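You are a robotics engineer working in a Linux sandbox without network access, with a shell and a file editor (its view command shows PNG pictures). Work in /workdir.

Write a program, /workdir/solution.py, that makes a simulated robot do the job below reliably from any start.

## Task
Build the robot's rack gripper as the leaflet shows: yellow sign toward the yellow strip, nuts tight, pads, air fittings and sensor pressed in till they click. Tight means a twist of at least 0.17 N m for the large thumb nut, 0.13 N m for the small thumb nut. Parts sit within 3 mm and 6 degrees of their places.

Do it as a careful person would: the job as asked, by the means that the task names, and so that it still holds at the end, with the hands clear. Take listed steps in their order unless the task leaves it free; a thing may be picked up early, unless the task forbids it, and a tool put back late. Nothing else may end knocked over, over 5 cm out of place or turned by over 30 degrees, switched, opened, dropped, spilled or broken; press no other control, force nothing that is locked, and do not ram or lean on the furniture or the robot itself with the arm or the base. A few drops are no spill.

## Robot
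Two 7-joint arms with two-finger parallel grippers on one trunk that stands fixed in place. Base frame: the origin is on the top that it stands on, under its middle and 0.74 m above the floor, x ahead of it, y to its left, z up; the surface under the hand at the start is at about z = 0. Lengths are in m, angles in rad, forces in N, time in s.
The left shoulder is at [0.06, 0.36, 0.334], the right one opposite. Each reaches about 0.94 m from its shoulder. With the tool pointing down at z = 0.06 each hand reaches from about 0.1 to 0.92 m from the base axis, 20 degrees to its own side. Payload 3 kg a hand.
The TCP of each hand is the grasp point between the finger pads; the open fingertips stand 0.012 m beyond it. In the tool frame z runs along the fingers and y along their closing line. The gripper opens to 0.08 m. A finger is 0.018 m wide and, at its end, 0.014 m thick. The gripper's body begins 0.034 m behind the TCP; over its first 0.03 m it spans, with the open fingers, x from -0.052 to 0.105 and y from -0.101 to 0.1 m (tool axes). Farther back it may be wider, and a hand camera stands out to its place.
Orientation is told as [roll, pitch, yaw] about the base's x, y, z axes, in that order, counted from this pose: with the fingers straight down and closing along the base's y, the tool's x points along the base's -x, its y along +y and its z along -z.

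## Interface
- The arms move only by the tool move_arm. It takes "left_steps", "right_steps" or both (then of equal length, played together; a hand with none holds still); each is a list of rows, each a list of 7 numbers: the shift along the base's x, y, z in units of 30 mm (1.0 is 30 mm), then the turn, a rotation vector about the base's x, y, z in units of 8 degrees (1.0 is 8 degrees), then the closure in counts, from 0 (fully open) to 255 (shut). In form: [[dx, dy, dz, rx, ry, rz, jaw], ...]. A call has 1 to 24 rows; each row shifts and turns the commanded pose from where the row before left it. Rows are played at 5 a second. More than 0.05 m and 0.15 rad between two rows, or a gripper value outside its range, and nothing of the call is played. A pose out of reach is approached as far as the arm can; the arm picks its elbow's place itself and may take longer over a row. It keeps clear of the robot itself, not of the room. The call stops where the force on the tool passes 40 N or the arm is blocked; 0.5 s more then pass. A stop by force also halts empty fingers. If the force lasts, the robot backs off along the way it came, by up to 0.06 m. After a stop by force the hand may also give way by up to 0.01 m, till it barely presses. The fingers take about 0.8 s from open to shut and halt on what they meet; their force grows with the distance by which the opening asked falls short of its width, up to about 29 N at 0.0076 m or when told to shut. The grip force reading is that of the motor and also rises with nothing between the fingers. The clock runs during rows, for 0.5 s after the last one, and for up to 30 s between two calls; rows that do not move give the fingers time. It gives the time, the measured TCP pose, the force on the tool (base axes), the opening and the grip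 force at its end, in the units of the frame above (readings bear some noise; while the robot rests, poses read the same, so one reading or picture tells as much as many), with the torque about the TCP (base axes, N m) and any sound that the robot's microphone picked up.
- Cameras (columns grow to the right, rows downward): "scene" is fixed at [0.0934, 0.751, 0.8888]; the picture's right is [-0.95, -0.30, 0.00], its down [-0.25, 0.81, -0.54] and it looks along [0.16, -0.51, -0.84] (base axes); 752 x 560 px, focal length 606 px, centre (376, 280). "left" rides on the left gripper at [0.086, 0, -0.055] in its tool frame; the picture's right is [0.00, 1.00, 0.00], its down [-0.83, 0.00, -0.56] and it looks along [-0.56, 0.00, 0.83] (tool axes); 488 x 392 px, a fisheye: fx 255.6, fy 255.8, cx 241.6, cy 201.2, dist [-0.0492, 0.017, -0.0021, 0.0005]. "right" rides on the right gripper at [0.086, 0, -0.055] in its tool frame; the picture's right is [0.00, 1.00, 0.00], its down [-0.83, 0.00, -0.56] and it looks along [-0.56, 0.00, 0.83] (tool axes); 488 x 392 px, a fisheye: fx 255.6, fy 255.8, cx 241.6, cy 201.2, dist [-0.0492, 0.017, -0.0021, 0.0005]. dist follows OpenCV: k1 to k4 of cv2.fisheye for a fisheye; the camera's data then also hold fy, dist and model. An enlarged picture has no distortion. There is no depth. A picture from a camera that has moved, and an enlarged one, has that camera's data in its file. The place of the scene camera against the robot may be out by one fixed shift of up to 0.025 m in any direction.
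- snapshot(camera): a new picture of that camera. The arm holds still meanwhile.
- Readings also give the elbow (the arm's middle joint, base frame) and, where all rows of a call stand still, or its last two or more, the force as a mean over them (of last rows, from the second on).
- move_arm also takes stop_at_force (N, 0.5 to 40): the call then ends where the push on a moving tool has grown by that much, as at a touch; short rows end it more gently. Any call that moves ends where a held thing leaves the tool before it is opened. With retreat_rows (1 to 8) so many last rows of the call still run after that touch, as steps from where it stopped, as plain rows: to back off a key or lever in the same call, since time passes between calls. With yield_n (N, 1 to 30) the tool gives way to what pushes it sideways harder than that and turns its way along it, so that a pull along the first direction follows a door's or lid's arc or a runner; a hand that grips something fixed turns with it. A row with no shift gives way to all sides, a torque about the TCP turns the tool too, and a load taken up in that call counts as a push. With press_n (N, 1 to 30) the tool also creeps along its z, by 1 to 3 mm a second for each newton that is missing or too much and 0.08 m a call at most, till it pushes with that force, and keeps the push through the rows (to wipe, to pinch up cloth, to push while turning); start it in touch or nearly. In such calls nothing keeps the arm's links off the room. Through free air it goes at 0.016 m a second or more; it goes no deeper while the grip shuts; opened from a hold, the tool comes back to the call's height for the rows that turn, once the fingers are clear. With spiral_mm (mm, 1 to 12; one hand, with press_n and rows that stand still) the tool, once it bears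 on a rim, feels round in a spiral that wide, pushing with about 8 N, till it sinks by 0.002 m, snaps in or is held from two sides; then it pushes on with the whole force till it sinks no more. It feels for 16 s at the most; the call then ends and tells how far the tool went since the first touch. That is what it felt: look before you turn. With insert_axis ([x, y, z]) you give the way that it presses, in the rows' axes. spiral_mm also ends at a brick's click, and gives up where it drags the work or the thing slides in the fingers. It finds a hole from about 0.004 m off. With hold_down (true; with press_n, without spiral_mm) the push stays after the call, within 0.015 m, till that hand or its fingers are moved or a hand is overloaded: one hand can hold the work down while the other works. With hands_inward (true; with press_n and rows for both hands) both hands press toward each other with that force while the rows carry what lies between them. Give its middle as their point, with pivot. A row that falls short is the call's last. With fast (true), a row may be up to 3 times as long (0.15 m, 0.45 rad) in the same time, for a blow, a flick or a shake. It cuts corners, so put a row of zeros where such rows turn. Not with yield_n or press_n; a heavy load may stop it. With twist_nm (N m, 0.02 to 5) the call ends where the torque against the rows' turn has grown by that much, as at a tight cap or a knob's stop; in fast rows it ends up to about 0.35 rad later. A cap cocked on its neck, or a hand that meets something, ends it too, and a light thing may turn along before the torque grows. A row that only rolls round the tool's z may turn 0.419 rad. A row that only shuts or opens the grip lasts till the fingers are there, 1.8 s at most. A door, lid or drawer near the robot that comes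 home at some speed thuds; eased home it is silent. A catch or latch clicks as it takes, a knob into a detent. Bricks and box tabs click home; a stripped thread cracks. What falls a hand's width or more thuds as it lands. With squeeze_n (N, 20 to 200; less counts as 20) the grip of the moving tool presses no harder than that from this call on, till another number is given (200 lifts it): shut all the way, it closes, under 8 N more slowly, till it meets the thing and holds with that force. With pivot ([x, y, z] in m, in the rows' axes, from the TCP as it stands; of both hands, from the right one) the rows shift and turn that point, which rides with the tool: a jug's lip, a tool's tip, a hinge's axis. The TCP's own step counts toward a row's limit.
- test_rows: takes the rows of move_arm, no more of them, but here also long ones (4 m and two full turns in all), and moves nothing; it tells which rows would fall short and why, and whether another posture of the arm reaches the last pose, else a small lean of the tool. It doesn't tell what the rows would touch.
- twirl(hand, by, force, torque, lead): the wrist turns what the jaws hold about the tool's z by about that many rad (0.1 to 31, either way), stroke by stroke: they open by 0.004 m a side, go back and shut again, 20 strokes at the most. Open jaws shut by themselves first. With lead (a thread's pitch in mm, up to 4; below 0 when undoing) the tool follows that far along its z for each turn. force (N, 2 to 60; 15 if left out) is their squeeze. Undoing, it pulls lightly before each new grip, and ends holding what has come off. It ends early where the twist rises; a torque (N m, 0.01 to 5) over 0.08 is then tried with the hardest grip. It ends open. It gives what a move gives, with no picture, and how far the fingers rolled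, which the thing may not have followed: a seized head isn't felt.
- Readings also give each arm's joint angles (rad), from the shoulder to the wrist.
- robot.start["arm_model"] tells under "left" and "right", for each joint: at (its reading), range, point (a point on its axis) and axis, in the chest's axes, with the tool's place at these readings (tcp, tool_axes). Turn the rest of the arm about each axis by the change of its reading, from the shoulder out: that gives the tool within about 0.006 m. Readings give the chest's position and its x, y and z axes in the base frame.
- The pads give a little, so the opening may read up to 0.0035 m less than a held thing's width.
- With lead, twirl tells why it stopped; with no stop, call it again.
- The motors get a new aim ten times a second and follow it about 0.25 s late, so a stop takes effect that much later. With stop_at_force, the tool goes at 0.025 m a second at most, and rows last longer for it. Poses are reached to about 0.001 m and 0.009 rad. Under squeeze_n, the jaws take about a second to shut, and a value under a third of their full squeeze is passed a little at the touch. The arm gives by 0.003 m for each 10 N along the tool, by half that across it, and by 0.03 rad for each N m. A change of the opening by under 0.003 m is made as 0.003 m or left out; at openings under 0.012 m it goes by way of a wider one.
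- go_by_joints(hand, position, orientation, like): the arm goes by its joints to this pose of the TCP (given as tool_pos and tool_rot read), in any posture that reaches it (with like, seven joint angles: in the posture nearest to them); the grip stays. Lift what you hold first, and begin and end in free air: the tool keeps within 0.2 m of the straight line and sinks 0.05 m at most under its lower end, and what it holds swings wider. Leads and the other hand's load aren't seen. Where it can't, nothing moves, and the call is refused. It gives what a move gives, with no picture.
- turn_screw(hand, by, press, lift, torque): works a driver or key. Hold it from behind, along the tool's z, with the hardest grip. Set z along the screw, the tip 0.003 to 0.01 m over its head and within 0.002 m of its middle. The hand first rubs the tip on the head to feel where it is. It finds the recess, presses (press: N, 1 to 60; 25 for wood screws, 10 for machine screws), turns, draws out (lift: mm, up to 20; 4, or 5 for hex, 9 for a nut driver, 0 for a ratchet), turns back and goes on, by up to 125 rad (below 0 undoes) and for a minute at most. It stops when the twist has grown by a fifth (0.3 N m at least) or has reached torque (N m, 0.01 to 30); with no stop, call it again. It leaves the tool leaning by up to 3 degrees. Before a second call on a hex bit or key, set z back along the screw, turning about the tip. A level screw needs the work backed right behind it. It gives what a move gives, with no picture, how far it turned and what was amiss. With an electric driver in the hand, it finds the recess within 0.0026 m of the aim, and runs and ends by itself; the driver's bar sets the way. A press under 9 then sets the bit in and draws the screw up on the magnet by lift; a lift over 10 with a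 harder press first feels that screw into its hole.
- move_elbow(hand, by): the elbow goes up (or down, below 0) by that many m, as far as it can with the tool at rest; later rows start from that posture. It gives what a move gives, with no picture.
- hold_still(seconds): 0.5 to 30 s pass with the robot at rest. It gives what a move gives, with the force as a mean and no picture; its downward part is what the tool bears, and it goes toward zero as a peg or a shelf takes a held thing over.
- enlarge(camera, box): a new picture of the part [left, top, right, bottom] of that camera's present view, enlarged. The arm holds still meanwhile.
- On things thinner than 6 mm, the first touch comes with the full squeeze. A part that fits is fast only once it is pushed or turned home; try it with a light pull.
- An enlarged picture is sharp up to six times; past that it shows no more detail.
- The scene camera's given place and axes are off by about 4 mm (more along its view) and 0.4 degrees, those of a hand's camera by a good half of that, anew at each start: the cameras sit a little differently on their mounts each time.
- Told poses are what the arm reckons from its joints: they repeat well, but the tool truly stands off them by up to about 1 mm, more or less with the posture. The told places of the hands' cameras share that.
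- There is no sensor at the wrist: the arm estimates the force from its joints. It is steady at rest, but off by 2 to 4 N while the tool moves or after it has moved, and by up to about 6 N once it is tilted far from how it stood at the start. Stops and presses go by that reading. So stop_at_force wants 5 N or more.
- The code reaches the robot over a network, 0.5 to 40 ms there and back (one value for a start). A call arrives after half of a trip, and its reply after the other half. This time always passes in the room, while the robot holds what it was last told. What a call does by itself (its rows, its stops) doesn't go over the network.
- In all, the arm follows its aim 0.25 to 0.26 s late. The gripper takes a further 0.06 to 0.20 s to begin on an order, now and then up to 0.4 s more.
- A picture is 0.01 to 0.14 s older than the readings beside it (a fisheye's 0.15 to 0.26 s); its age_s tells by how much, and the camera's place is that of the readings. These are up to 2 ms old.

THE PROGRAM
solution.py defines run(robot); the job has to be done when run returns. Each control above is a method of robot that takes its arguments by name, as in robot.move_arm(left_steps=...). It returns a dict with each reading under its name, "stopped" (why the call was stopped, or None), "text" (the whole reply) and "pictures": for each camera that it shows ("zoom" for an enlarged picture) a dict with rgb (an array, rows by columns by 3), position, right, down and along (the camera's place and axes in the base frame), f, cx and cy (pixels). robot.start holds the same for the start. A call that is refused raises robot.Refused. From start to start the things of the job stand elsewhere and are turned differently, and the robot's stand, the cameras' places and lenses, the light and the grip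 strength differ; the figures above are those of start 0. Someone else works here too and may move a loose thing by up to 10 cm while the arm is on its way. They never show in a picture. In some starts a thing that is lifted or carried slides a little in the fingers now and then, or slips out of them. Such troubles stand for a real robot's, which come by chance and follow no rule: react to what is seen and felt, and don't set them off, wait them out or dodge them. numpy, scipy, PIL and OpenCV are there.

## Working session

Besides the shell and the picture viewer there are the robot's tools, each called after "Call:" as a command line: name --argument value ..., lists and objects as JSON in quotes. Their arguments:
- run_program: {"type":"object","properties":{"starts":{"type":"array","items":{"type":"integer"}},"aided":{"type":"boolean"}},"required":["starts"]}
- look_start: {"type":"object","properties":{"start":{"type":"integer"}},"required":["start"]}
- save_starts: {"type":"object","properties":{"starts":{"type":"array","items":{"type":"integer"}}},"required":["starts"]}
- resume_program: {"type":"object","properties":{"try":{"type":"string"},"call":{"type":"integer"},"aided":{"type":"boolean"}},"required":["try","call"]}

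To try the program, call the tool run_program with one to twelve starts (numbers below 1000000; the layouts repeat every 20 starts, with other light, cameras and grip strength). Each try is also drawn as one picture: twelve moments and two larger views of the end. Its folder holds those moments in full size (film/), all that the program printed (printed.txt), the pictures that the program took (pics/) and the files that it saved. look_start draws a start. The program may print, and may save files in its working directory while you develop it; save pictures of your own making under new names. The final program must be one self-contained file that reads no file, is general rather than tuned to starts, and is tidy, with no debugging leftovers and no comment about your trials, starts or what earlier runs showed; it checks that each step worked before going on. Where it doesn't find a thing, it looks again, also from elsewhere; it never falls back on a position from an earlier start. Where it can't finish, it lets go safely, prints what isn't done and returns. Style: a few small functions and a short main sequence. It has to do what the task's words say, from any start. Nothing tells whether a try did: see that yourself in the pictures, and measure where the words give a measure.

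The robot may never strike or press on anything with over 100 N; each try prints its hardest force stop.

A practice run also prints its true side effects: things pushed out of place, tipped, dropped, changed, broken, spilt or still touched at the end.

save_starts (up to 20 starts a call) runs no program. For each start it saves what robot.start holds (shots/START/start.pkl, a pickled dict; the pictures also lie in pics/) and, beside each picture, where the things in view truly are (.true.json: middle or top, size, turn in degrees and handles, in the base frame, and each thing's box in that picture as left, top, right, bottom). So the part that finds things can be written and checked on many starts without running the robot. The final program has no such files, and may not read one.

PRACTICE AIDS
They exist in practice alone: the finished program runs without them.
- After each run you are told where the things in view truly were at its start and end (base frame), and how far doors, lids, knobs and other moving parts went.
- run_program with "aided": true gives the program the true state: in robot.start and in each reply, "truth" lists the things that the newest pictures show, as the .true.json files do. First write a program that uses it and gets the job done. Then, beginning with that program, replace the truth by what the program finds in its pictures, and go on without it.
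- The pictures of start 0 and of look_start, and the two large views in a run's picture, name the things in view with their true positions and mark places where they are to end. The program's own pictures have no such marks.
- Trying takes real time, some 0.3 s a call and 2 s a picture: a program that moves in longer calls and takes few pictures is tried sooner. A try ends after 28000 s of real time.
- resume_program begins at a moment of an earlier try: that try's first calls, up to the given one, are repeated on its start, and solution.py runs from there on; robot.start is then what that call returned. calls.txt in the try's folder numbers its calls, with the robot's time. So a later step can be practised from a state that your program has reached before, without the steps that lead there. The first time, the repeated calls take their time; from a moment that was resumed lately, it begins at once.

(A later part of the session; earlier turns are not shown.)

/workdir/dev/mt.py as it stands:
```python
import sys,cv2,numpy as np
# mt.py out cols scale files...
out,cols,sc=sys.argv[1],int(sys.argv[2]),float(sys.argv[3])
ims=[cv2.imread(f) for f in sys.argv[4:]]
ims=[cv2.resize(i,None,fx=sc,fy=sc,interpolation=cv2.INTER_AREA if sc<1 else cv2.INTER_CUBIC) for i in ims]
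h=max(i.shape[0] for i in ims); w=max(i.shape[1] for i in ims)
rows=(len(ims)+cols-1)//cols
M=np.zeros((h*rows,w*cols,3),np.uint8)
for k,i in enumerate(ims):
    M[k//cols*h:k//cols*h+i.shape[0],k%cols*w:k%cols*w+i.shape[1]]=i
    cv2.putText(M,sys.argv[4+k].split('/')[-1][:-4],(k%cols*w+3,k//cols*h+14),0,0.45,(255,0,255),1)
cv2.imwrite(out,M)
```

```bash
cd /workdir; cat > dev/tv.sh <<'EOF'
#!/bin/sh
# tv.sh run from-regex to-regex [width]
sed -n "/$2/,/$3/p" /workdir/runs/$1/trace.txt | grep -v -E "PIC$|TEST" | sed -E "s/ +/ /g; s/\[ /[/g; s/ \]/]/g; s/w>//; s/'//g; s/stop_at_force/saf/; s/the force on the tool changed by as much.*/touch/; s/^([0-9]+ [0-9]+s) [a-z_>]*>([a-z_]+>[a-z_]+) /\1 \2 /" | cut -c1-${4:-170}
EOF
chmod +x dev/tv.sh; dev/tv.sh 023_start0 "stroke_arc" "#### mount large" | head -100 | grep -v "grip>stay" | awk 'NR<14 || NR>34' | head -62
```

```text
== stroke_arc cpu 0.4 right [376.7 251.9 57.3] y138 t[0 0] .. [376.7 251.9 57.3] y53 t[0 0]
355 661s travel>move r 24 [544.2 34. 226.4] y102 t[0 0] F [0.2 -0.4 1.7] Tz -0.07 gap 29.9 q[0.7 0.3 0. 1.9 -0. 0.9 -1.1] 
356 664s travel>move r 13 [376.9 252.4 85.6] y137 t[0 0] F [-1.9 -1.2 1.8] Tz 0.12 gap 29.9 q[1. 0.8 0.2 1.6 -0.2 0.8 -1.2] 
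 check_place v84 large thumb nut d [0.1 0.1 -0.4] [-0.4 -0.3 -0.] z 44.4 0.93 true[-0.8 0.9 -0.4] tilt0
358 667s tighten>move r 11 {saf: 12} [377.1 251.1 57.3] y138 t[0 0] F [-1.8 -0.1 1.4] Tz 0.08 gap 29.9 
359 669s tighten>stroke r 4 [377.1 251.1 57.3] y138 t[0 0] F [-1.8 -0.2 1.4] Tz 0.09 gap 29.9 
361 671s tighten>stroke r 5 {twist_nm: 0.3} [375. 251.4 57.1] y52 t[0 0] F [-4. 0.9 1.8] Tz 0.2 gap 22.4 
362 674s tighten>stroke r 8 [376.5 251. 57.2] y138 t[0 0] F [-0.9 -0.8 1.5] Tz -0.02 gap 29.5 
364 676s tighten>stroke r 5 {twist_nm: 0.3} [375.1 251.6 56.8] y53 t[0 0] F [-5.9 -1.1 1.6] Tz 0.04 gap 21.8 
365 679s tighten>stroke r 8 [376.8 251.3 57.2] y138 t[0 0] F [-0.7 -0.5 0.] Tz 0.17 gap 29.7 
367 682s tighten>stroke r 5 {twist_nm: 0.3} [374.9 251.5 56.8] y53 t[0 0] F [-5.4 0.9 0.3] Tz 0.12 gap 22.0 
368 684s tighten>stroke r 8 [376.9 251.2 57.9] y138 t[0 0] F [-0.9 -1.4 0.5] Tz -0.02 gap 29.9 
370 687s tighten>stroke r 5 {twist_nm: 0.3} [374.9 251.4 57.4] y53 t[0 0] F [-5.6 -0.8 1.4] Tz -0.03 gap 22.4 
402 740s tighten>stroke r 5 {twist_nm: 0.3} [374.5 251. 57.2] y52 t[0 0] F [-6.2 -4.2 1.1] Tz -0.01 gap 22.2 
403 743s tighten>stroke r 8 [376.6 251.3 57.7] y138 t[0 0] F [-0.8 -0.8 0.9] Tz -0.1 gap 29.3 
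405 746s tighten>stroke r 5 {twist_nm: 0.3} [374.8 251.4 57.6] y53 t[0 0] F [-6.3 -0.6 2.2] Tz 0.14 gap 22.7 
406 749s tighten>stroke r 8 [377.2 250.8 58.1] y138 t[0 0] F [-0.9 -0.5 0.6] Tz 0.05 gap 29.7 
408 751s tighten>stroke r 5 {twist_nm: 0.3} [374.2 250.8 57.6] y52 t[0 0] F [-8.6 -7.4 4.6] Tz 0.12 gap 23.1 
409 754s tighten>stroke r 8 [377.3 251.7 57.9] y138 t[0 0] F [0.1 -0.2 1.3] Tz 0.0 gap 29.0 
411 756s tighten>stroke r 5 {twist_nm: 0.3} [374.6 251.1 57.6] y53 t[0 0] F [-5.1 -3.5 1.7] Tz -0.04 gap 23.3 
412 759s tighten>stroke r 8 [376.6 251.1 57.9] y138 t[0 0] F [-0.8 -1. 0.6] Tz 0.07 gap 29.3 
414 762s tighten>stroke r 5 {twist_nm: 0.3} [374.3 251. 57.7] y52 t[0 0] F [-5.3 -4.2 1.3] Tz 0.04 gap 23.1 
 check_place v87 large thumb nut d [-0.2 0.2 -1.8] [0. 0. 0.] z 39.1 0.93 true[-0. -0.7 0.9] tilt0
416 765s tighten>stroke r 8 [377.3 251.3 57.9] y138 t[0 0] F [-0.8 -1.1 1.2] Tz -0.07 gap 29.3 
418 768s tighten>stroke r 5 {twist_nm: 0.3} [374.5 250.8 57.5] y53 t[0 0] F [-6.1 -2.8 3.2] Tz 0.03 gap 23.1 
419 771s tighten>stroke r 8 [376.8 251.1 58.] y138 t[0 0] F [-0.5 -1.1 2.4] Tz 0.21 gap 29.3 
421 773s tighten>stroke r 5 {twist_nm: 0.3} [374.4 251.2 57.6] y52 t[0 0] F [-5.1 -1.3 2.4] Tz 0.18 gap 22.9 
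422 776s tighten>stroke r 8 [376.3 250.9 57.8] y138 t[0 0] F [-0.5 0. 1.6] Tz 0.15 gap 29.9 
424 778s tighten>stroke r 5 {twist_nm: 0.3} [374.2 250.6 57.5] y53 t[0 0] F [-7.2 -5.5 3.6] Tz 0.03 gap 22.4 
425 781s tighten>stroke r 8 [377. 251. 58.] y138 t[0 0] F [-1.3 -1.6 1.5] Tz 0.06 gap 29.5 
427 784s tighten>stroke r 5 {twist_nm: 0.3} [374.1 250.8 57.4] y53 t[0 0] F [-8.1 -6.2 5.4] Tz 0.15 gap 21.8 
428 787s tighten>stroke r 8 [376.8 250.8 57.7] y138 t[0 0] F [-1. -0.6 -0.2] Tz 0.05 gap 29.7 
430 789s tighten>stroke r 5 {twist_nm: 0.3} [374. 250.9 57.4] y53 t[0 0] F [-8.9 -6.6 6.] Tz 0.11 gap 21.8 
431 792s tighten>stroke r 8 [377.3 251.4 57.7] y138 t[0 0] F [-2.1 -0.8 1.4] Tz -0.11 gap 29.7 
433 794s tighten>stroke r 5 {twist_nm: 0.3} [374.3 251.3 57.4] y53 t[0 0] F [-5.8 -2.9 3.8] Tz 0.1 gap 22.0 
 check_place v88 large thumb nut d [0. -0. -1.2] [0. 0. 0.] z 37.9 0.94 true[-0. -0.6 0.1] tilt0
435 797s tighten>stroke r 8 [376.7 251.3 58.] y138 t[0 0] F [-1.6 -1.1 0.7] Tz 0.07 gap 29.0 
437 800s tighten>stroke r 5 {twist_nm: 0.3} [374.7 251.3 57.9] y52 t[0 0] F [-5.1 -1.1 1.9] Tz -0.08 gap 22.7 
438 803s tighten>stroke r 8 [376.8 251.6 57.3] y138 t[0 0] F [-1.6 -0.3 2.1] Tz 0.04 gap 29.7 
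440 805s tighten>stroke r 5 {twist_nm: 0.3} [375.7 251.2 57.9] y94 t[0 0] F [1.3 -0.3 2.1] Tz 0.05 gap 23.1 STOP the torque grew by the amount asked; the commanded pose i
441 806s tighten>stay r 3 [375.7 251.2 57.9] y94 t[0 0] F [1.3 1.1 1.4] Tz 0.11 gap 23.1 
442 807s mount>tighten r 4 [375.6 251.2 57.9] y92 t[0 0] F [-1.4 -2.8 3.6] Tz 0.14 gap 23.1 
443 809s mount>tighten r 4 [375.6 251.1 57.9] y91 t[0 0] F [-0.5 -1.8 2.] Tz -0.01 gap 23.1 
444 810s mount>tighten r 4 [375.6 251.1 57.8] y89 t[0 0] F [-0.8 -2. 2.1] Tz 0.08 gap 23.1 
445 811s mount>tighten r 4 [375.5 251.1 57.8] y87 t[0 0] F [-1.5 -3.3 3.1] Tz 0.12 gap 23.1 
446 813s mount>tighten r 4 [375.5 251.2 57.8] y86 t[0 0] F [0. -0.2 1.1] Tz 0.18 gap 23.1 
447 814s mount>tighten r 4 [375.5 251.2 57.8] y84 t[0 0] F [0.1 0.4 0.6] Tz 0.16 gap 23.1 
449 816s tighten>stay r 3 [375.5 251.2 57.8] y84 t[0 0] F [-0.3 -0.9 0.6] Tz 0.06 gap 29.0 
450 818s tighten>move r 5 [375.9 250.9 78.2] y84 t[0 0] F [-0.6 -1.2 -0.8] Tz 0.12 gap 29.0 
 check_place v89 large thumb nut d [-0.2 -0.1 -0.7] [0.5 0.5 -0.] z 37.2 0.83 true[0.2 -0.5 0.8] tilt0
#### mount large thumb nut
```

```bash
cd /workdir; for r in 023_start0 023_start2; do echo $r; dev/tv.sh $r "stroke_arc" "#### mount finger pad" 150 | grep -E "stroke_arc|check_place v[0-9]+ .*nut|torque grew|mount>tighten . 4 |tighten>stay|heard" | grep -v -E "z (-?[0-9]|1[0-9])\.[0-9] " | sed -E 's/mount>tighten . 4 \[[^]]*\]//; s/t\[[-0-9 ]*\]//' | cut -c1-125 | awk '/stroke_arc/{n++} n>1 || r!="023_start0"' r=$r | grep -v "tighten>stay" | awk '{ if ($0 ~ /^[0-9]+ [0-9]+s  y/) {printf "%s:%s ", $3, $9} else print }'; done
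```

```text
023_start0
== stroke_arc cpu 0.2 right [389.7 136.7 60.3] y141  .. [389.7 136.7 60.3] y106 t[0 0]
 check_place v96 large thumb nut d [0.2 0.2 -0.7] [-0.5 -0. 0.] z 43.6 0.91 true[0. 0.1 0.4] tilt0
 check_place v97 large thumb nut d [-0.4 -0.1 -0.4] [0. -0. -0.] z 43.2 0.8 true[0.4 0.2 -0.2] tilt0
 check_place v98 large thumb nut d [-0.1 -0. -0.6] [0. 0. -0.] z 42.6 0.81 true[0.5 0.3 0.4] tilt0
532 918s tighten>stroke r 2 {twist_nm: 0.3} [389.5 136.4 60.4] y107  F [-2.2 -1.9 1.2] Tz 0.11 gap 23.3 STOP the torque grew 
y105:0.09 y103:0.12 y102:0.09 y100:0.02 y98:0.05 y96:0.05  check_place v99 large thumb nut d [0.1 -0. -0.] [0.4 -0.5 -0.] z 42.6 0.77 true[0.4 0.3 0.4] tilt0
 check_place v122 small thumb nut d [-0. -0.2 0.7] [-0.1 -0.1 -0.1] z 86.5 0.87 true[-0.6 -0.1 -1.5] tilt0
== stroke_arc cpu 0.3 right [363.6 191.1 97.3] y-124  .. [363.6 191.1 97.3] y136 t[0 0]
 check_place v123 small thumb nut d [0.3 0.2 -1.9] [-0.3 0.2 -0.] z 84.6 0.88 true[-0.8 -0.3 0.4] tilt0
 check_place v124 small thumb nut d [-0.3 -0.3 -1.] [0. 0. -0.] z 83.6 0.92 true[-0.5 0. -0.6] tilt0
 check_place v125 small thumb nut d [0.1 0. -1.5] [0. 0. -0.] z 82.1 0.92 true[-0.6 -0. -0.1] tilt0
 check_place v126 small thumb nut d [0. 0. -1.2] [0. 0. -0.] z 80.8 0.91 true[-0.7 -0. 0.2] tilt0
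y-148:0.16 y-152:0.46 y-154:0.41 y-155:0.35 y-157:0.34  check_place v127 small thumb nut d [0.1 0.2 -0.9] [0.2 0.3 -0.] z 79.9 0.9 true[-0.7 -0.2 0.1] tilt0
 check_place v133 small thumb nut d [0. 0.2 0.2] [-0. -0.1 -0.1] z 86.0 0.86 true[-0.3 -0.1 -1.] tilt0
== stroke_arc cpu 0.3 left [403.3 196.1 97.3] y54  .. [403.3 196.1 97.3] y-46 t[0 0]
 check_place v134 small thumb nut d [0.3 -0.5 -0.6] [0.1 0.1 -0.] z 85.4 0.87 true[-0.6 0.4 -0.4] tilt0
 check_place v135 small thumb nut d [-0.1 -0.1 -0.7] [-0. -0. 0.] z 84.7 0.93 true[-0.5 0.5 -1.7] tilt0
 check_place v136 small thumb nut d [0. 0.1 -1.4] [-0. -0. -0.] z 83.2 0.93 true[-0.6 0.4 -1.2] tilt0
 check_place v137 small thumb nut d [-0. -0. -1.1] [-0. -0. -0.] z 82.2 0.93 true[-0.5 0.4 -1.2] tilt0
 check_place v138 small thumb nut d [0.1 0.1 -1.] [-0. -0. -0.] z 81.2 0.93 true[0.4 0.3 -1.2] tilt0
866 1467s tighten>stroke l 5 {twist_nm: 0.3} [402.2 196. 97.] y18  F [-0.9 0.7 -2.2] Tz -0.11 gap 17.8 STOP the torque grew b
y15:-0.01 y13:-0.09 y11:0.08 y9:-0.06 y8:0.06  check_place v139 small thumb nut d [-0. 0.2 -0.1] [0.2 -0.2 0.] z 81.1 0.86 true[0.4 0.2 -1.1] tilt0
023_start2
== stroke_arc cpu 0.4 right [302.8 250.7 57.3] y138  .. [302.8 250.7 57.3] y53 t[0 0]
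 check_place v107 large thumb nut d [0.2 0.2 -0.1] [-0.3 0. -0.] z 43.8 0.93 true[-0. 0. 0.2] tilt0
 check_place v108 large thumb nut d [-0.2 0.1 -2.] [0. -0. 0.] z 41.8 0.86 true[0.2 -0.1 0.2] tilt0
 check_place v109 large thumb nut d [-0.2 0.1 -1.2] [0. 0. -0.] z 40.6 0.88 true[0.4 -0.2 0.4] tilt0
582 941s tighten>stroke r 5 {twist_nm: 0.3} [301.9 251. 57.2] y54  F [-1.5 0.6 -1.8] Tz 0.02 gap 21.7 STOP the torque grew by
y52:0.02 y50:-0.01 y49:-0.24 y47:-0.24 y45:-0.24 y43:-0.06  check_place v110 large thumb nut d [-0.2 0.1 -0.8] [0.4 0.2 0.] z 39.8 0.84 true[-0.4 -0.4 0.2] tilt0
 check_place v116 large thumb nut d [-0. -0.2 -1.1] [0. -0. 0.] z 43.7 0.87 true[-0.2 -0.1 0.3] tilt0
== stroke_arc cpu 0.3 right [317.2 136.1 60.3] y148  .. [317.2 136.1 60.3] y108 t[0 0]
 check_place v117 large thumb nut d [-0.1 -0.1 0.2] [0. -0.1 0.] z 43.9 0.9 true[-0.1 -0. 0.1] tilt0
 check_place v118 large thumb nut d [0.1 0. -0.8] [0. 0. -0.] z 43.1 0.76 true[-0.3 -0. -0.1] tilt0
 check_place v119 large thumb nut d [-0.1 -0. -0.8] [0. 0. -0.] z 42.2 0.76 true[-0.1 -0. -0.2] tilt0
 check_place v120 large thumb nut d [0. 0. -0.6] [0. 0. -0.] z 41.6 0.71 true[-0.2 -0. 0.4] tilt0
 check_place v121 large thumb nut d [-0.1 -0. -0.9] [0. 0. -0.] z 40.7 0.73 true[-0.1 0. 0.3] tilt0
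 check_place v122 large thumb nut d [-0. -0. -0.9] [-0. -0. -0.] z 39.8 0.74 true[-0. 0. 0.2] tilt0
728 1119s tighten>stroke r 2 {twist_nm: 0.3} [317.2 135.4 60.3] y118  F [0.5 1.2 -1.7] Tz -0.11 gap 21.6 STOP the torque grew
y116:-0.19 y114:-0.11 y113:-0.13 y111:-0.18 y109:-0.22 y107:-0.24  check_place v123 large thumb nut d [0. -0.1 -0.1] [0. -0.1 -0.] z 39.8 0.82 true[-0. 0.1 0.2] tilt0
 check_place v144 small thumb nut d [-0. -0.4 -1.] [-0. 0. 0.] z 84.8 0.86 true[0.6 0.6 0.2] tilt0
== stroke_arc cpu 0.3 right [290.4 190.4 97.3] y-123  .. [290.4 190.4 97.3] y137 t[0 0]
 check_place v145 small thumb nut d [0.3 -0. 0.] [-0.3 0.2 0.] z 84.9 0.92 true[0.3 0.7 0.1] tilt0
 check_place v146 small thumb nut d [-0.2 -0.2 -1.8] [0. 0. -0.] z 83.0 0.88 true[0.5 -0.1 1.] tilt0
 check_place v147 small thumb nut d [-0. -0.1 -1.1] [0. 0. -0.] z 81.9 0.9 true[0.5 -0. 0.1] tilt0
919 1408s tighten>stroke r 5 {twist_nm: 0.3} [290.5 190.4 96.9] y137  F [-0.4 -0.3 -0.4] Tz 0.21 gap 17.0 STOP the torque gre
y135:0.05 y134:0.01 y132:-0.24 y131:-0.16 y129:-0.14 y127:-0.11  check_place v148 small thumb nut d [0. -0.2 -1.2] [0.7 -0.5 -0.] z 80.7 0.9 true[0.5 0.2 0.3] tilt0
 check_place v154 small thumb nut d [0.4 -0.1 -1.] [0. -0. 0.] z 84.8 0.67 true[0.3 0.8 0.2] tilt0
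== stroke_arc cpu 0.3 right [330.7 194.2 97.3] y-126  .. [330.7 194.2 97.3] y139 t[0 0]
 check_place v155 small thumb nut d [-0.2 0.3 -0.3] [-0.6 -0.1 -0.] z 84.5 0.91 true[0.5 0.5 0.5] tilt0
 check_place v156 small thumb nut d [0.1 0.1 -1.] [0. 0. -0.] z 83.6 0.93 true[0.4 0.4 0.4] tilt0
 check_place v157 small thumb nut d [0. -0. -1.] [0. 0. -0.] z 82.6 0.91 true[0.3 0.4 -0.6] tilt0
1012 1547s tighten>stroke r 5 {twist_nm: 0.3} [330. 195.7 97.6] y141  F [-3.2 -0.1 -0.4] Tz -0.11 gap 17.0 STOP the torque gr
y140:-0.07 y138:-0.04 y136:-0.19 y135:-0.16 y133:-0.14 y131:-0.18  check_place v158 small thumb nut d [0.1 -0. -0.3] [0.7 0.1 -0.] z 82.3 0.91 true[0.2 0.4 -0.3] tilt0
```

```bash
cd /workdir; dev/tv.sh 023_start1 "#### mount red" "ZZZ" 165 | grep -v -E "look_round|grip>stay|overview" | head -75
```

```text
#### mount red air fitting
== plan_move cpu 0.1 red air fitting NONE
168 399s travel>move l 24 [354.7 620.8 400.2] y46 t[0 0] F [-1.6 0.1 -0.2] Tz -0.01 gap 80.0 q[-0.5 -0.5 -0.2 2.4 -0.1 1.3 0.2] 
169 401s travel>move l 7 [250.4 680.3 420.1] y45 t[0 0] F [0.2 -0.6 0.2] Tz 0.12 gap 80.0 q[-0.6 -0.6 -0.3 2.4 -0.2 1.3 -0.1] 
== plan_move cpu 0.8 red air fitting right cost 1.37 w35/45 pick [420.7 -221.6 14.7] y74 t[-1 3] place [496. -326.9 13.9] y60 t[0 0]
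174 407s travel>move r 21 [420.3 -221.8 45.4] y75 t[-1 3] F [-0.1 -0.3 -2.7] Tz 0.13 gap 45.1 q[1.1 0.3 -0.6 2.7 0.6 0.2 -1.3] 
 check_place v49 red air fitting d [-1.8 0.6 -0.] [-0. -0. 1.1] z 7.5 0.62 true[0.9 -2.2 -0.3] tilt91
176 410s take>move r 11 {saf: 12} [418.9 -220.9 15.2] y75 t[-1 3] F [0.9 2.1 -3.] Tz -0.03 gap 45.1 
178 413s take>move r 6 [419.2 -220.9 45.3] y75 t[-1 3] F [0.7 -1.5 -1.5] Tz 0.0 gap 34.3 
 check_hold v50 red air fitting d [-0.1 -1. -0.9] [0.2 0.9 -0.7] z 36.0 0.91 0.56 0.51 0.52 0.91 0.86 0.71 true[1.4 -1.3 0.9] tilt90
181 416s travel>move r 7 [496.2 -325.9 40.4] y61 t[-1 0] F [1. 0.1 -3.4] Tz 0.16 gap 34.3 q[0.8 0.4 -0.6 2.5 0.8 0.3 -1.5] 
 check_hold v51 red air fitting d [-0. 0. -0.2] [-0.3 0.3 0.] z 31.4 0.9 0.9 0.53 0.52 0.86 0.53 0.53 true[1.4 -1. 1.6] tilt90
183 418s set_down>move r 5 [496.2 -325.7 22.9] y60 t[-1 -1] F [-1.2 0.3 -1.5] Tz 0.08 gap 34.3 
184 420s lower>move r 10 {saf: 9} [496.6 -325.8 14.4] y60 t[-1 -1] F [-0.1 1.4 1.4] Tz -0.06 gap 34.3 
186 423s let_go>move r 6 [495.8 -325.4 42.7] y61 t[-1 -1] F [1.2 0.6 -3.4] Tz 0.15 gap 51.3 
== plan_move cpu 0.4 red air fitting right cost 2.55 w13/29 pick [494.6 -316.9 16.3] y-30 t[0 -30] place [423.8 109.4 49.3] y-56 t[0 60]
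191 428s travel>move r 15 [495.2 -317.3 47.2] y-30 t[0 -30] F [-0.6 -0.9 -2.3] Tz 0.21 gap 28.3 q[1.2 0.7 -0.7 2.3 2.6 -0. -1.5] 
 check_place v52 red air fitting d [0. 0. 0.] [0. 0. 0.] z 6.9 0.42 true[2. -0. 0.1] tilt92
#### recover Missing("the red air fitting isnt where it should be")
193 430s recover>move l 4 [250.5 680.1 420.1] y45 t[0 0] F [-0.6 -0.6 0.4] Tz 0.06 gap 80.0 
194 431s recover>move r 4 [495.2 -317.4 47.2] y-30 t[0 -30] F [-0.5 -0.8 -2.2] Tz 0.2 gap 28.3 
== recognise cpu 5.5 red air fitting [500.7 -319.2 5.7] tilt92 true[1.3 -0.8 1.3] tilt92
#### mount red air fitting
211 462s travel>move r 24 [424.6 -573.4 365.5] y59 t[0 0] F [1.6 -0.1 -1.8] Tz 0.1 gap 28.3 q[0.4 -0.6 -0.8 2.4 -0.5 1.2 -1.2] 
212 466s travel>move r 19 [250.4 -680. 419.] y-45 t[0 0] F [0.9 0.5 -1.5] Tz 0.09 gap 28.3 q[-0.3 -0.7 -0.6 2.4 -0.4 1.4 0.1] 
== plan_move cpu 0.2 red air fitting left cost 3.69 w13/29 pick [498.2 -317.3 17.] y-29 t[-2 -32] place [424.9 107.7 45.8] y-56 t[0 60]
217 473s travel>move l 24 [667.6 -9.5 264.3] y-12 t[-2 -25] F [-1.5 0.1 0.9] Tz -0.03 gap 28.3 q[0.3 0.4 0.2 1.8 -0.4 0.5 0.6] 
218 477s travel>move l 16 [498.1 -317.7 46.4] y-29 t[-2 -32] F [-1.9 0.7 1.2] Tz 0.05 gap 28.3 q[1. 1.1 0. 1.3 -0.8 0.3 1.2] 
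 check_place v57 red air fitting d [0.2 1.6 -0.2] [0.4 0.7 -0.4] z 5.9 0.48 true[1. -2.4 1.5] tilt92
220 479s take>move l 11 {saf: 12} [499.4 -315.2 16.9] y-29 t[-2 -31] F [-1.1 0. 2.] Tz 0.09 gap 28.3 
221 481s settle>move l 4 [498.1 -315.9 17.] y-30 t[-2 -31] F [-1. -0.2 1.1] Tz 0.14 gap 28.3 
223 483s take>move l 6 [498.3 -316. 47.] y-30 t[-2 -31] F [-2. 0.5 0.6] Tz 0.0 gap 12.6 
 check_hold v58 red air fitting d [0.1 -0.2 0.1] [3.4 5.8 -0.] z 34.4 0.83 0.86 0.86 0.41 0.25 0.26 0.83 true[1.3 -1.2 0.9] tilt92
226 488s travel>move l 16 [425.2 107.9 72.6] y-56 t[0 53] F [3.5 -1. -0.8] Tz 0.3 gap 12.6 q[0.3 0.7 0.5 1.8 -0.4 1.6 0.] 
 check_work v59 work d [1.7 2.2 0.] [0. 0. -0.1] z 0.0 0.86 true[-0. -1.7 0.5] tilt0
228 489s line_up>move l 4 [425.8 111. 63.6] y-56 t[-1 54] F [3.1 -0.7 -0.2] Tz 0.51 gap 12.6 
 check_hold v60 red air fitting d [-0.1 0.3 -0.6] [-0.5 0.3 0.] z 41.7 0.88 0.6 0.58 0.52 0.87 0.87 0.33 true[1.7 -3.7 -2.2] tilt9
 check_work v60 work d [0.3 -0.1 0.] [0. 0. -0.1] z 0.0 0.91 true[-0.3 -1.5 0.5] tilt0
230 491s line_up>move l 4 [426.4 109.6 60.2] y-56 t[-1 54] F [3.2 -0.4 0.] Tz 0.47 gap 12.6 
 check_hold v61 red air fitting d [0. -0. 0.] [0. 0.1 -0.] z 37.9 0.88 0.58 0.57 0.56 0.87 0.86 0.52 true[0.9 -4.5 -2.4] tilt9
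 check_work v61 work d [0. 0.1 0.] [0. 0. 0.] z 0.0 0.91 true[-0.3 -1.7 0.5] tilt0
232 493s settle>move l 4 [426.6 110.7 59.2] y-56 t[0 54] F [2.9 -1. -0.2] Tz 0.43 gap 12.6 
233 494s settle>move l 4 [426.4 109.6 59.1] y-56 t[0 54] F [3.2 -0.5 -0.5] Tz 0.38 gap 12.6 
234 496s settle>move l 4 [426.5 109.6 59.] y-56 t[0 54] F [3.3 -0.7 -0.5] Tz 0.33 gap 12.6 
235 497s settle>move l 4 [426.7 110.4 60.] y-56 t[0 54] F [3.2 -0.9 -0.6] Tz 0.2 gap 12.6 
236 498s settle>move l 4 [426.7 110.5 58.9] y-56 t[0 54] F [3.2 -0.9 -0.2] Tz 0.27 gap 12.6 
237 500s settle>move l 4 [426.2 109.5 58.8] y-56 t[0 54] F [3.1 -0.6 -0.2] Tz 0.31 gap 12.6 
238 501s settle>move l 4 [426.3 109.5 58.8] y-56 t[0 54] F [3.1 -0.5 -0.2] Tz 0.32 gap 12.6 
239 502s settle>move l 4 [426.9 110.2 59.5] y-57 t[0 54] F [2.9 -1. -0.2] Tz 0.31 gap 12.6 
240 504s lower>move l 11 {saf: 9} [427.1 109.9 58.4] y-56 t[0 54] F [3. -1. 0.2] Tz 0.42 gap 12.6 STOP touch
241 505s lower>move l 10 {saf: 9} [427.2 109.8 58.4] y-56 t[0 54] F [3. -0.8 0.6] Tz 0.26 gap 12.6 STOP touch
242 517s slide_on>stay l 3 {press_n: 8, spiral_mm: 4, insert_axis: [0, 0, -1]} [433.4 110. 50.] y-55 t[0 54] F [3.1 -0.1 0.1] Tz 0.36 gap 12.6 the left tool went sin
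243 521s press_home>move l 19 {saf: 27.9} [435.1 107.5 44.8] y-55 t[0 55] F [3.3 -0.4 0.7] Tz 0.54 gap 12.6 STOP touch
244 524s press_home>move l 19 {saf: 34.3} [435.9 106.9 43.8] y-55 t[0 55] F [5.7 -0.3 -1.4] Tz 0.47 gap 12.9 STOP touch
246 527s let_go>move l 6 [435. 107.8 76.9] y-55 t[0 55] F [2.8 -0.2 -2.] Tz 0.22 gap 29.9 
 check_place v62 red air fitting d [0. 0. 0.] [0. 0. 0.] z 25.5 0.16 true[4.6 -81.2 -36.] tilt91
#### recover Missing("the red air fitting isnt where it should be")
248 528s recover>move l 4 [434.7 107.9 77.6] y-55 t[0 55] F [2.7 -0.3 -2.2] Tz 0.15 gap 29.9 
249 530s recover>move r 4 [250.7 -679.7 418.8] y-45 t[0 0] F [0.2 1.7 -0.8] Tz 0.13 gap 28.3 
== recognise cpu 1.5 
264 557s travel>move l 24 [275. 664.3 414.3] y46 t[0 0] F [0.1 -0.7 -0.5] Tz -0.02 gap 29.9 q[-0.6 -0.6 -0.3 2.4 -0.2 1.3 0.] 
265 558s travel>move l 4 [249.7 680.1 419.] y45 t[0 0] F [-0.5 -0.2 -0.7] Tz -0.05 gap 29.9 q[-0.6 -0.6 -0.3 2.4 -0.2 1.3 -0.1] 
267 562s overvietravel>move r 16 [416.7 -228.8 326.8] y-0 t[0 34] F [1.7 0.6 0.6] Tz 0.23 gap 28.3 q[0.3 -0.1 -0.1 2.2 0.1 1.6 0.2] 
270 565s overvietravel>move r 14 [417.5 121.8 327.] y0 t[0 34] F [1.1 2.2 -2.3] Tz 0.26 gap 28.3 q[0.7 0.4 0.1 1.5 0.4 1.6 0.8] 
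273 567s overvietravel>move r 7 [368.7 121. 409.3] y0 t[0 11] F [0.9 -0.4 -2.7] Tz -0.16 gap 28.3 q[0.8 0.1 0.2 1.7 0.1 1.4 0.9] 
276 573s travel>move r 24 [331.7 -645.2 419.1] y-40 t[0 1] F [1.4 2.3 -1.5] Tz 0.17 gap 28.3 q[-0.1 -0.6 -0.6 2.3 -0.3 1.4 0.2] 
277 574s travel>move r 5 [249.6 -680. 419.9] y-45 t[0 0] F [1. 1. -2.9] Tz 0.08 gap 28.3 q[-0.2 -0.8 -0.6 2.4 -0.4 1.4 0.2] 
279 577s overvietravel>move l 13 [417.2 471.5 327.4] y-0 t[0 34] F [-0.1 -1.4 -0.9] Tz 0.06 gap 29.9 q[-0.2 -0.1 0. 2.2 -0.1 1.7 -0.2] 
== recognise cpu 10.6 finger pad [431. 18.5 17.6] tilt91 true[0. -1.5 0.4] tilt90 | red air fitting [425.5 39.7 7.] tilt91 true[-0.5 -1.7 0.] tilt91
== survey cpu 30.1 lacks []
#### mount red air fitting
== plan_move cpu 0.1 red air fitting NONE
295 636s travel>move l 24 [350.5 618.8 399.3] y47 t[0 0] F [0.3 -1.9 0.7] Tz -0.01 gap 29.9 q[-0.3 -0.6 -0.3 2.4 -0.2 1.3 0.3] 
296 637s travel>move l 6 [249.8 679.6 420.2] y45 t[0 0] F [-0.1 -0.9 1.2] Tz -0.14 gap 29.9 q[-0.4 -0.7 -0.5 2.4 -0.3 1.4 0.] 
== plan_move cpu 1.2 red air fitting right cost 0.49 w35/51 pick [425.6 39.6 14.] y87 t[1 0] place [500. -320. 13.9] y-60 t[0 0]
```

```bash
cd /workdir; dev/tv.sh 023_start3 "#### mount red" "recover" 200 | grep -v -E "look_round|grip>stay|overview" | head -40; grep -E "^== (recog|survey)" runs/023_start3/trace.txt | cut -c1-220
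```

```text
#### mount red air fitting
== plan_move cpu 0.1 red air fitting NONE
167 370s travel>move l 24 [352.8 612.7 399.3] y46 t[0 0] F [0.1 0.3 -1.] Tz -0.02 gap 80.0 q[-1. -0.6 0.2 2.4 0.1 1.3 -0.] 
168 372s travel>move l 7 [249.4 678.9 419.6] y45 t[0 0] F [0.9 -1.5 -2.2] Tz -0.01 gap 80.0 q[-1.1 -0.6 0. 2.4 0. 1.3 -0.3] 
== plan_move cpu 2.6 red air fitting right cost 1.47 w13/23 pick [361. -62.8 27.1] y115 t[-7 -1] place [498.5 -340. 15.4] y-0 t[0 0]
173 378s travel>move r 24 [360.6 -61.9 58.] y115 t[-6 -1] F [-0.4 0.9 -1.5] Tz -0.01 gap 22.7 q[0.6 0.3 0.1 2.7 -0.4 0.1 -0.9] 
174 380s travel>move r 3 [361.1 -62.1 58.1] y115 t[-7 -1] F [-0.5 0.3 -1.2] Tz 0.03 gap 22.7 q[0.6 0.3 0.1 2.7 -0.4 0.1 -0.9] 
 check_place v47 red air fitting d [-0.8 -1.9 -0.3] [-0.2 -0.1 0.] z 18.8 0.78 true[-0.3 0.7 -0.5] tilt91
176 382s take>move r 11 {saf: 12} [359.4 -64.5 27.8] y116 t[-7 -1] F [-1. 0.3 -0.5] Tz -0.05 gap 22.7 
177 384s settle>move r 4 [360.5 -64.3 26.5] y116 t[-7 -1] F [-0.1 -0.3 -1.2] Tz 0.03 gap 22.7 
179 386s take>move r 6 [360.5 -64.9 55.8] y116 t[-7 -1] F [-0.1 0.3 -1.8] Tz -0.08 gap 12.6 
 check_hold v48 red air fitting d [0.1 -0.1 -0.3] [0.1 0.1 -0.5] z 47.6 0.79 0.42 0.45 0.58 0.79 0.41 0.55 true[-0.4 1.1 -0.2] tilt91
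182 392s travel>move r 21 [497.9 -339.7 40.5] y1 t[0 0] F [-0.3 0.2 -0.9] Tz 0.04 gap 12.6 q[0.2 0.3 -0.1 2.6 0.2 0.2 -0.1] 
 check_hold v49 red air fitting d [0. -0. -0.1] [-0. 0.2 0.1] z 31.5 0.85 0.67 0.4 0.63 0.85 0.4 0.54 true[1.1 0.4 0.5] tilt90
184 394s set_down>move r 5 [499.1 -340.4 23.3] y0 t[0 0] F [-0.4 0.6 -1.8] Tz -0.06 gap 12.6 
185 396s lower>move r 10 {saf: 9} [498.3 -339.7 15.5] y0 t[0 0] F [0.2 0.1 -1.] Tz 0.0 gap 12.6 STOP touch
187 399s let_go>move r 6 [498. -339.7 45.5] y0 t[0 0] F [-0.3 0.4 -1.9] Tz -0.04 gap 29.6 
189 404s travel>move r 22 [250.1 -679.8 419.2] y-45 t[0 0] F [-0.1 0.5 -0.7] Tz 0.03 gap 29.6 q[-0.4 -0.7 -0.5 2.4 -0.3 1.4 0.1] 
== plan_move cpu 0.4 red air fitting left cost 2.83 w13/29 pick [491.3 -340. 15.7] y180 t[0 45] place [378. 114.2 51.7] y-135 t[0 -45]
194 410s travel>move l 24 [640.8 393.3 353.5] y-62 t[0 22] F [-0.7 -0.6 -0.4] Tz 0.0 gap 28.1 q[-0.5 0.2 0.6 1.7 -0.4 1.4 -0.9] STOP the force on the tool passed its limit at 51 N (the readings are fr
#### recover Trouble(the left arm was stopped on its way: stopped in row 19 (left hand): the force on the tool passed its limit at 51 N (the readings are from after the stop); the commanded pose is no
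#### mount red air fitting
== plan_move cpu 0.1 red air fitting left cost 2.53 w13/29 pick [491.3 -340. 15.7] y180 t[0 45] place [378. 114.2 51.7] y-135 t[0 -45]
201 414s travel>move l 24 [641.8 388.7 352.] y-63 t[1 22] F [-0.9 0.3 -1.8] Tz 0.05 gap 28.1 q[-0.5 0.2 0.6 1.7 -0.5 1.4 -0.9] STOP the force on the tool passed its limit at 40 N (the readings are fro
#### recover Trouble(the left arm was stopped on its way: stopped in row 2 (left hand): the force on the tool passed its limit at 40 N (the readings are from after the stop); the commanded pose is now
#### mount red air fitting
== plan_move cpu 0.1 red air fitting left cost 2.53 w13/29 pick [491.3 -340. 15.7] y180 t[0 45] place [378. 114.2 51.7] y-135 t[0 -45]
208 418s travel>move l 24 [644.7 379.2 348.3] y-64 t[2 21] F [-0.5 0.1 -1.4] Tz 0.03 gap 28.1 q[-0.5 0.2 0.6 1.8 -0.5 1.4 -0.9] STOP the force on the tool passed its limit at 44 N (the readings are fr
#### recover Trouble(the left arm was stopped on its way: stopped in row 2 (left hand): the force on the tool passed its limit at 44 N (the readings are from after the stop); the commanded pose is now
#### mount red air fitting
== plan_move cpu 0.1 red air fitting left cost 2.53 w13/29 pick [491.3 -340. 15.7] y180 t[0 45] place [378. 114.2 51.7] y-135 t[0 -45]
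215 423s travel>move l 24 [644.9 377.3 347.8] y-64 t[3 21] F [0.4 -0.3 -0.2] Tz -0.06 gap 28.1 q[-0.5 0.2 0.6 1.8 -0.5 1.4 -0.9] STOP the force on the tool passed its limit at 40 N (the readings are f
#### recover Trouble(the left arm was stopped on its way: stopped in row 2 (left hand): the force on the tool passed its limit at 40 N (the readings are from after the stop); the commanded pose is now
#### mount red air fitting
== plan_move cpu 0.1 red air fitting left cost 2.53 w13/29 pick [491.3 -340. 15.7] y180 t[0 45] place [378. 114.2 51.7] y-135 t[0 -45]
222 427s travel>move l 24 [646.3 368.1 345.2] y-65 t[3 21] F [-4.1 2.1 0.1] Tz -0.07 gap 28.1 q[-0.4 0.2 0.6 1.8 -0.5 1.4 -0.9] STOP the force on the tool passed its limit at 63 N (the readings are fr
#### recover Trouble(the left arm was stopped on its way: stopped in row 3 (left hand): the force on the tool passed its limit at 63 N (the readings are from after the stop); the commanded pose is now
#### mount red air fitting
== plan_move cpu 0.1 red air fitting left cost 2.53 w13/29 pick [491.3 -340. 15.7] y180 t[0 45] place [378. 114.2 51.7] y-135 t[0 -45]
229 432s travel>move l 24 [646.9 363. 343.8] y-66 t[4 21] F [-0.2 -0.4 -1.] Tz -0.07 gap 28.1 q[-0.4 0.2 0.6 1.8 -0.5 1.3 -0.9] STOP the force on the tool passed its limit at 40 N (the readings are fr
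== recognise cpu 4.4 large thumb nut [139.6  56.5   7.9] tilt1 true[ 0.4 -0.5  1.1] tilt0
== recognise cpu 4.0 small thumb nut [ 146.3 -187.3    8.8] tilt2 true[-0.3 -0.7 -0.8] tilt0 | small thumb nut [ 216.4 -182.4   20. ] tilt1 true[-0.4 -0.6 -1. ] tilt0
== recognise cpu 4.5 large thumb nut [228.9   6.9  20.9] tilt1 true[ 0.1 -0.9 -0.9] tilt0
== recognise cpu 6.0 green air fitting [ 295.  -126.3   18.6] tilt90 true[-1.  -0.7 -0.6] tilt91
== recognise cpu 8.5 finger pad [311.5 -48.3  18.3] tilt90 true[-0.5 -0.7 -0.3] tilt90 | red air fitting [361.1 -60.9  18.7] tilt91 true[-1.1 -1.1 -0.7] tilt91
== recognise cpu 8.5 finger pad [ 392.4 -213.5   11. ] tilt179 true[-0.4 -0.5 -1. ] tilt180
== recognise cpu 11.2 gripper finger [287.2  53.2  22. ] tilt57 true[-0.2 -1.2 -0. ] tilt56
== recognise cpu 8.0 rack sensor [ 404.4 -143.3   43.1] tilt1 true[-0.4 -0.7 -0.1] tilt0
== recognise cpu 6.6 gripper finger [394.9  13.5  35.1] tilt1 true[ 0.1 -0.5 -0.1] tilt0
== survey cpu 90.7 lacks []
```

```bash
cd /workdir; ls runs/023_start3/film | head -20; python3 dev/mt.py pics/m.png 2 0.9 $(ls runs/023_start3/film/* | tail -2) shots/3/pics/000_scene.png runs/023_start3/pics/$(ls runs/023_start3/pics | grep zoom.png | sed -n 3p); dev/tv.sh 023_start2 "#### mount adapter" "#### mount large" 170 | grep -E "^(==|####| check)|STOP" | head -30; dev/tv.sh 023_start2 "#### mount finger pad" "ZZZ" 170 | grep -v -E "grip>stay|settle" | head -40
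```

```text
00_0s.png
01_30s.png
02_50s.png
03_73s.png
04_99s.png
05_131s.png
06_155s.png
07_202s.png
08_239s.png
09_304s.png
10_364s.png
11_434s.png
#### mount adapter plate
== plan_move cpu 0.7 adapter plate NONE
== plan_move cpu 0.4 adapter plate left cost 0.63 w50/66 pick [435.1 472.6 31.9] y103 t[0 0] place [460. 240. 13.9] y180 t[0 0]
 check_place v69 adapter plate d [-0. 0.3 0.5] [-0.1 -0. 0.1] z 18.5 0.93 true[-0.1 1.1 -0.4] tilt0
 check_hold v70 adapter plate d [-0.2 0.7 0.2] [0.1 -0.2 -0.] z 48.6 0.93 0.86 0.93 0.67 0.79 0.85 0.54 true[0.2 1. -0.5] tilt0
 check_hold v71 adapter plate d [0.1 0. 0.1] [0. 0.1 0.] z 32.7 0.91 0.87 0.9 0.72 0.83 0.91 0.51 true[-0.2 0.4 -0.6] tilt0
324 567s lower>move l 10 {saf: 9} [460.7 239.6 19.] y179 t[1 0] F [2.2 1.4 3.] Tz 0.0 gap 49.3 STOP touch
325 568s lower>move l 8 {saf: 9} [460.8 240.2 19.1] y180 t[1 0] F [1.4 1.5 1.6] Tz 0.0 gap 49.3 STOP touch
== plan_move cpu 0.3 adapter plate right cost 1.22 w50/66 pick [459.1 240. 13.9] y180 t[0 5] place [310.6 194.6 38.2] y97 t[0 5]
 check_place v72 adapter plate d [0.1 -0.2 1.3] [-0. -0.1 0.3] z 1.3 0.64 true[-0.1 1.2 2.8] tilt3
 check_hold v73 adapter plate d [-0. -0.7 0.9] [-0.5 0.6 0.1] z 34.4 0.69 0.63 0.73 0.59 0.54 0.6 0.42 true[-0.2 1.5 2.7] tilt3
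 check_work v74 work d [-0.4 -0.6 0.] [0. 0. -0.] z 0.0 0.84 true[-0.3 0.3 0.5] tilt0
 check_hold v75 adapter plate d [0.6 0.1 1.6] [2.3 -0.7 -0.8] z 59.1 0.94 0.94 0.95 0.92 0.85 0.81 0.58 true[0.1 0.6 1.] tilt3
 check_work v75 work d [-0.1 0.2 0.] [0. 0. -0.] z 0.0 0.83 true[-0.2 0. 0.5] tilt0
#### recover Trouble(there is no room for the hand as the adapter plate now sits in it)
== recognise cpu 1.4 adapter plate [460.1 239.3 7.6] tilt3 true[-0.1 0.7 0.4] tilt3
#### mount adapter plate
== plan_move cpu 0.2 adapter plate right cost 0.97 w50/66 pick [459.8 239.4 17.6] y180 t[1 2] place [310.1 194.2 38.2] y97 t[0 5]
 check_place v80 adapter plate d [0.7 0.6 0.9] [0. -0. 0.] z 4.6 0.79 true[-0.9 0. -0.5] tilt3
 check_hold v81 adapter plate d [-0.5 -0. -0.] [0.4 -0.1 0.1] z 34.4 0.79 0.74 0.79 0.58 0.68 0.73 0.41 true[-0.2 0.1 -0.3] tilt3
 check_work v82 work d [-0.2 0. 0.] [0. 0. 0.] z 0.0 0.84 true[-0. 0. 0.5] tilt0
 check_hold v83 adapter plate d [0.1 0.1 -0.2] [0. -0.2 -0.1] z 57.2 0.93 0.93 0.93 0.81 0.92 0.92 0.57 true[-0.4 -0.1 0.9] tilt0
 check_work v83 work d [0.5 -0.1 0.] [0. 0. -0.1] z 0.0 0.82 true[-0.5 0.1 0.5] tilt0
 check_hold v84 adapter plate d [-0. 0. 0.] [0. -0.1 -0.] z 53.8 0.92 0.92 0.92 0.81 0.91 0.92 0.57 true[-0.4 0.6 0.3] tilt0
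 check_work v84 work d [-0.1 -0. 0.] [0. 0. -0.] z 0.0 0.82 true[-0.4 0.1 0.5] tilt0
 check_place v85 adapter plate d [0.6 -1.3 -0.1] [0.2 0.1 -0.1] z 24.2 0.96 true[0. 1.1 -0.1] tilt0
#### mount gripper body
== plan_move cpu 7.9 gripper body NONE
== plan_move cpu 3.6 gripper body left cost 1.97 w44/60 pick [304.2 522.2 39.4] y111 t[0 40] place [449.2 301.3 28.2] y-120 t[0 40]
 check_place v86 gripper body d [-0. 0.2 0.8] [-0. -0. -0.1] z 12.0 0.9 true[0.2 0.7 -0.5] tilt0
#### mount finger pad
== plan_move cpu 0.2 finger pad NONE
== plan_move cpu 0.1 finger pad right cost 9.98 w27/37 pick [442.5 -164.5 24.5] y-50 t[17 51] place [244.7 184.3 110.6] y7 t[0 -60]
1028 1567s travel>move r 24 [445.3 -115.9 141.4] y-24 t[15 43] F [-0.7 1.3 -2.] Tz 0.04 gap 37.1 q[-0.1 0.3 0.4 2.3 0.7 1.1 0.3] 
1029 1569s travel>move r 9 [442. -164.8 55.6] y-50 t[17 51] F [-1.2 0.2 -3.3] Tz -0.06 gap 37.1 q[-0.2 0.5 0.4 2.4 1.1 0.9 0.1] 
 check_place v159 finger pad d [-0.2 0.2 -0.] [-3.4 -2.3 -1.] z 16.7 0.85 true[-0.1 0.4 -0.7] tilt111
1031 1572s take>move r 11 {saf: 12} [442.2 -164.3 24.8] y-51 t[17 47] F [-1.3 1.3 -2.8] Tz -0.14 gap 37.1 
1034 1576s take>move r 6 [441.8 -163.7 53.9] y-51 t[17 47] F [-1.2 2.2 -3.1] Tz -0.13 gap 25.3 
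 check_hold v160 finger pad d [0.1 -0.1 -0.3] [5. 3. 1.1] z 46.1 0.82 0.92 0.59 0.81 0.68 0.75 0.62 true[0.2 0.2 0.8] tilt112
1038 1579s unwind>move r 10 [441.3 -163.5 360.4] y-51 t[16 47] F [-0.2 0.3 -4.] Tz 0.02 gap 25.3 q[-0.2 -0.3 0.3 2.4 0.9 1.4 0.6] 
1039 1581s travel>unwind r go_by_joints {position: [0.49731232745585274, -0.25399661525123224, 0.4141], orientation: [0, 0, 0.23802657218931822], like: [0.238026572189318
#### recover Trouble(the right arm finds no way to its goal)
1044 1583s recover>move l 4 [250.2 680.2 420.1] y45 t[0 0] F [0.7 0.8 1.9] Tz 0.03 gap 61.1 
1045 1584s recover>move r 6 [496.9 -253.6 444.4] y13 t[0 0] F [-0.2 0.8 -1.8] Tz -0.13 gap 25.3 
1047 1588s travel>move r 15 [442.6 -163.7 54.3] y-50 t[17 46] F [-1.2 1.1 -2.6] Tz 0.0 gap 25.3 q[0.1 0.4 0.1 2.4 1.2 0.9 0.1] 
1048 1590s recover>move r 8 {saf: 12} [441.8 -163.5 34.6] y-51 t[16 47] F [-2.8 0.7 -2.7] Tz -0.09 gap 25.3 
1049 1593s lower>move r 11 {saf: 9} [441.2 -163.5 24.4] y-51 t[17 46] F [-1.3 0.2 -0.9] Tz -0.01 gap 25.3 
1051 1595s let_go>move r 6 [441.5 -163.3 53.9] y-51 t[17 46] F [-0.5 1.5 -4.2] Tz -0.02 gap 36.3 
1052 1597s recover>move r 4 [441.5 -163.2 53.9] y-51 t[17 46] F [-0.5 1.5 -4.2] Tz -0.02 gap 36.3 
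1054 1601s look_round>move r 15 [476.7 -139.9 152.6] y32 t[0 34] F [-1.4 -1.2 1.3] Tz -0.15 gap 36.3 
1057 1605s look_round>move r 19 [425.8 -119.3 150.4] y-67 t[0 0] F [-0.5 0.6 -1.5] Tz -0.29 gap 36.3 
1060 1610s look_round>move r 23 [429.9 -202.2 150.5] y73 t[0 0] F [-0.5 0.4 0.5] Tz -0.15 gap 36.3 
1063 1615s look_round>move r 23 [479.4 -136.4 150.6] y-148 t[0 0] F [-2.6 -2.1 -0.2] Tz -0.2 gap 36.3 
== recognise cpu 8.0 finger pad [443.3 -160.5 12.9] tilt112 true[-0.3 0.5 0.1] tilt112
#### mount finger pad
== plan_move cpu 0.1 finger pad NONE
== plan_move cpu 0.0 finger pad NONE
== plan_move cpu 0.0 finger pad NONE
== plan_move cpu 0.4 finger pad right cost 0.57 w20/30 pick [402.7 -100.6 25.2] y-148 t[0 0] place [503.4 -298. 13.3] y30 t[0 0]
1072 1626s travel>move r 6 [402.5 -100.7 55.3] y-148 t[0 0] F [-1.2 -0.9 -1.8] Tz -0.23 gap 30.2 q[0.6 0.3 0. 2.6 -0. 0.2 -3.1] 
 check_place v165 finger pad d [0.6 0.5 -0.1] [-0.7 1. -0.3] z 18.1 0.95 true[-0.7 -0.2 -0.1] tilt90
1074 1629s take>move r 11 {saf: 12} [403.9 -100.2 24.8] y-148 t[0 0] F [-0.9 -0.9 -0.6] Tz -0.05 gap 30.2 
1076 1632s take>move r 6 [403.7 -100.1 54.3] y-148 t[0 -1] F [-1.9 0.6 -0.9] Tz -0.12 gap 18.4 
 check_hold v166 finger pad d [-0.4 0. 0.3] [-0.3 -0.2 0.2] z 47.7 0.83 0.85 0.68 0.77 0.72 0.6 0.6 true[-0.6 -0.6 -0.7] tilt90
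1079 1637s travel>move r 24 [495.5 -265.9 40.7] y56 t[0 0] F [-2.4 1.4 1.] Tz -0.25 gap 18.4 q[0.8 0.4 -0.5 2.5 0.7 0.3 -1.2] 
1080 1639s travel>move r 7 [503.2 -298.3 38.3] y30 t[0 0] F [-1.2 -0.4 -0.6] Tz -0.17 gap 18.4 q[0.8 0.5 -0.6 2.5 0.7 0.3 -0.9] 
 check_hold v167 finger pad d [0. -0. 0.] [0. 0.1 -0.1] z 31.5 0.82 0.81 0.54 0.73 0.73 0.62 0.61 true[0.3 0.8 -0.5] tilt90
1082 1641s set_down>move r 5 [502.3 -297.7 20.2] y30 t[0 0] F [-0.2 -0.2 -0.9] Tz -0.25 gap 18.4 
1083 1643s lower>move r 10 {saf: 9} [503.1 -297.6 13.6] y30 t[-1 0] F [-2.1 -0.5 0.6] Tz -0.13 gap 18.4 STOP touch
1085 1646s let_go>move r 6 [502.7 -297.8 42.9] y30 t[-1 0] F [-1.5 -0.3 -0.6] Tz -0.33 gap 35.4 
```

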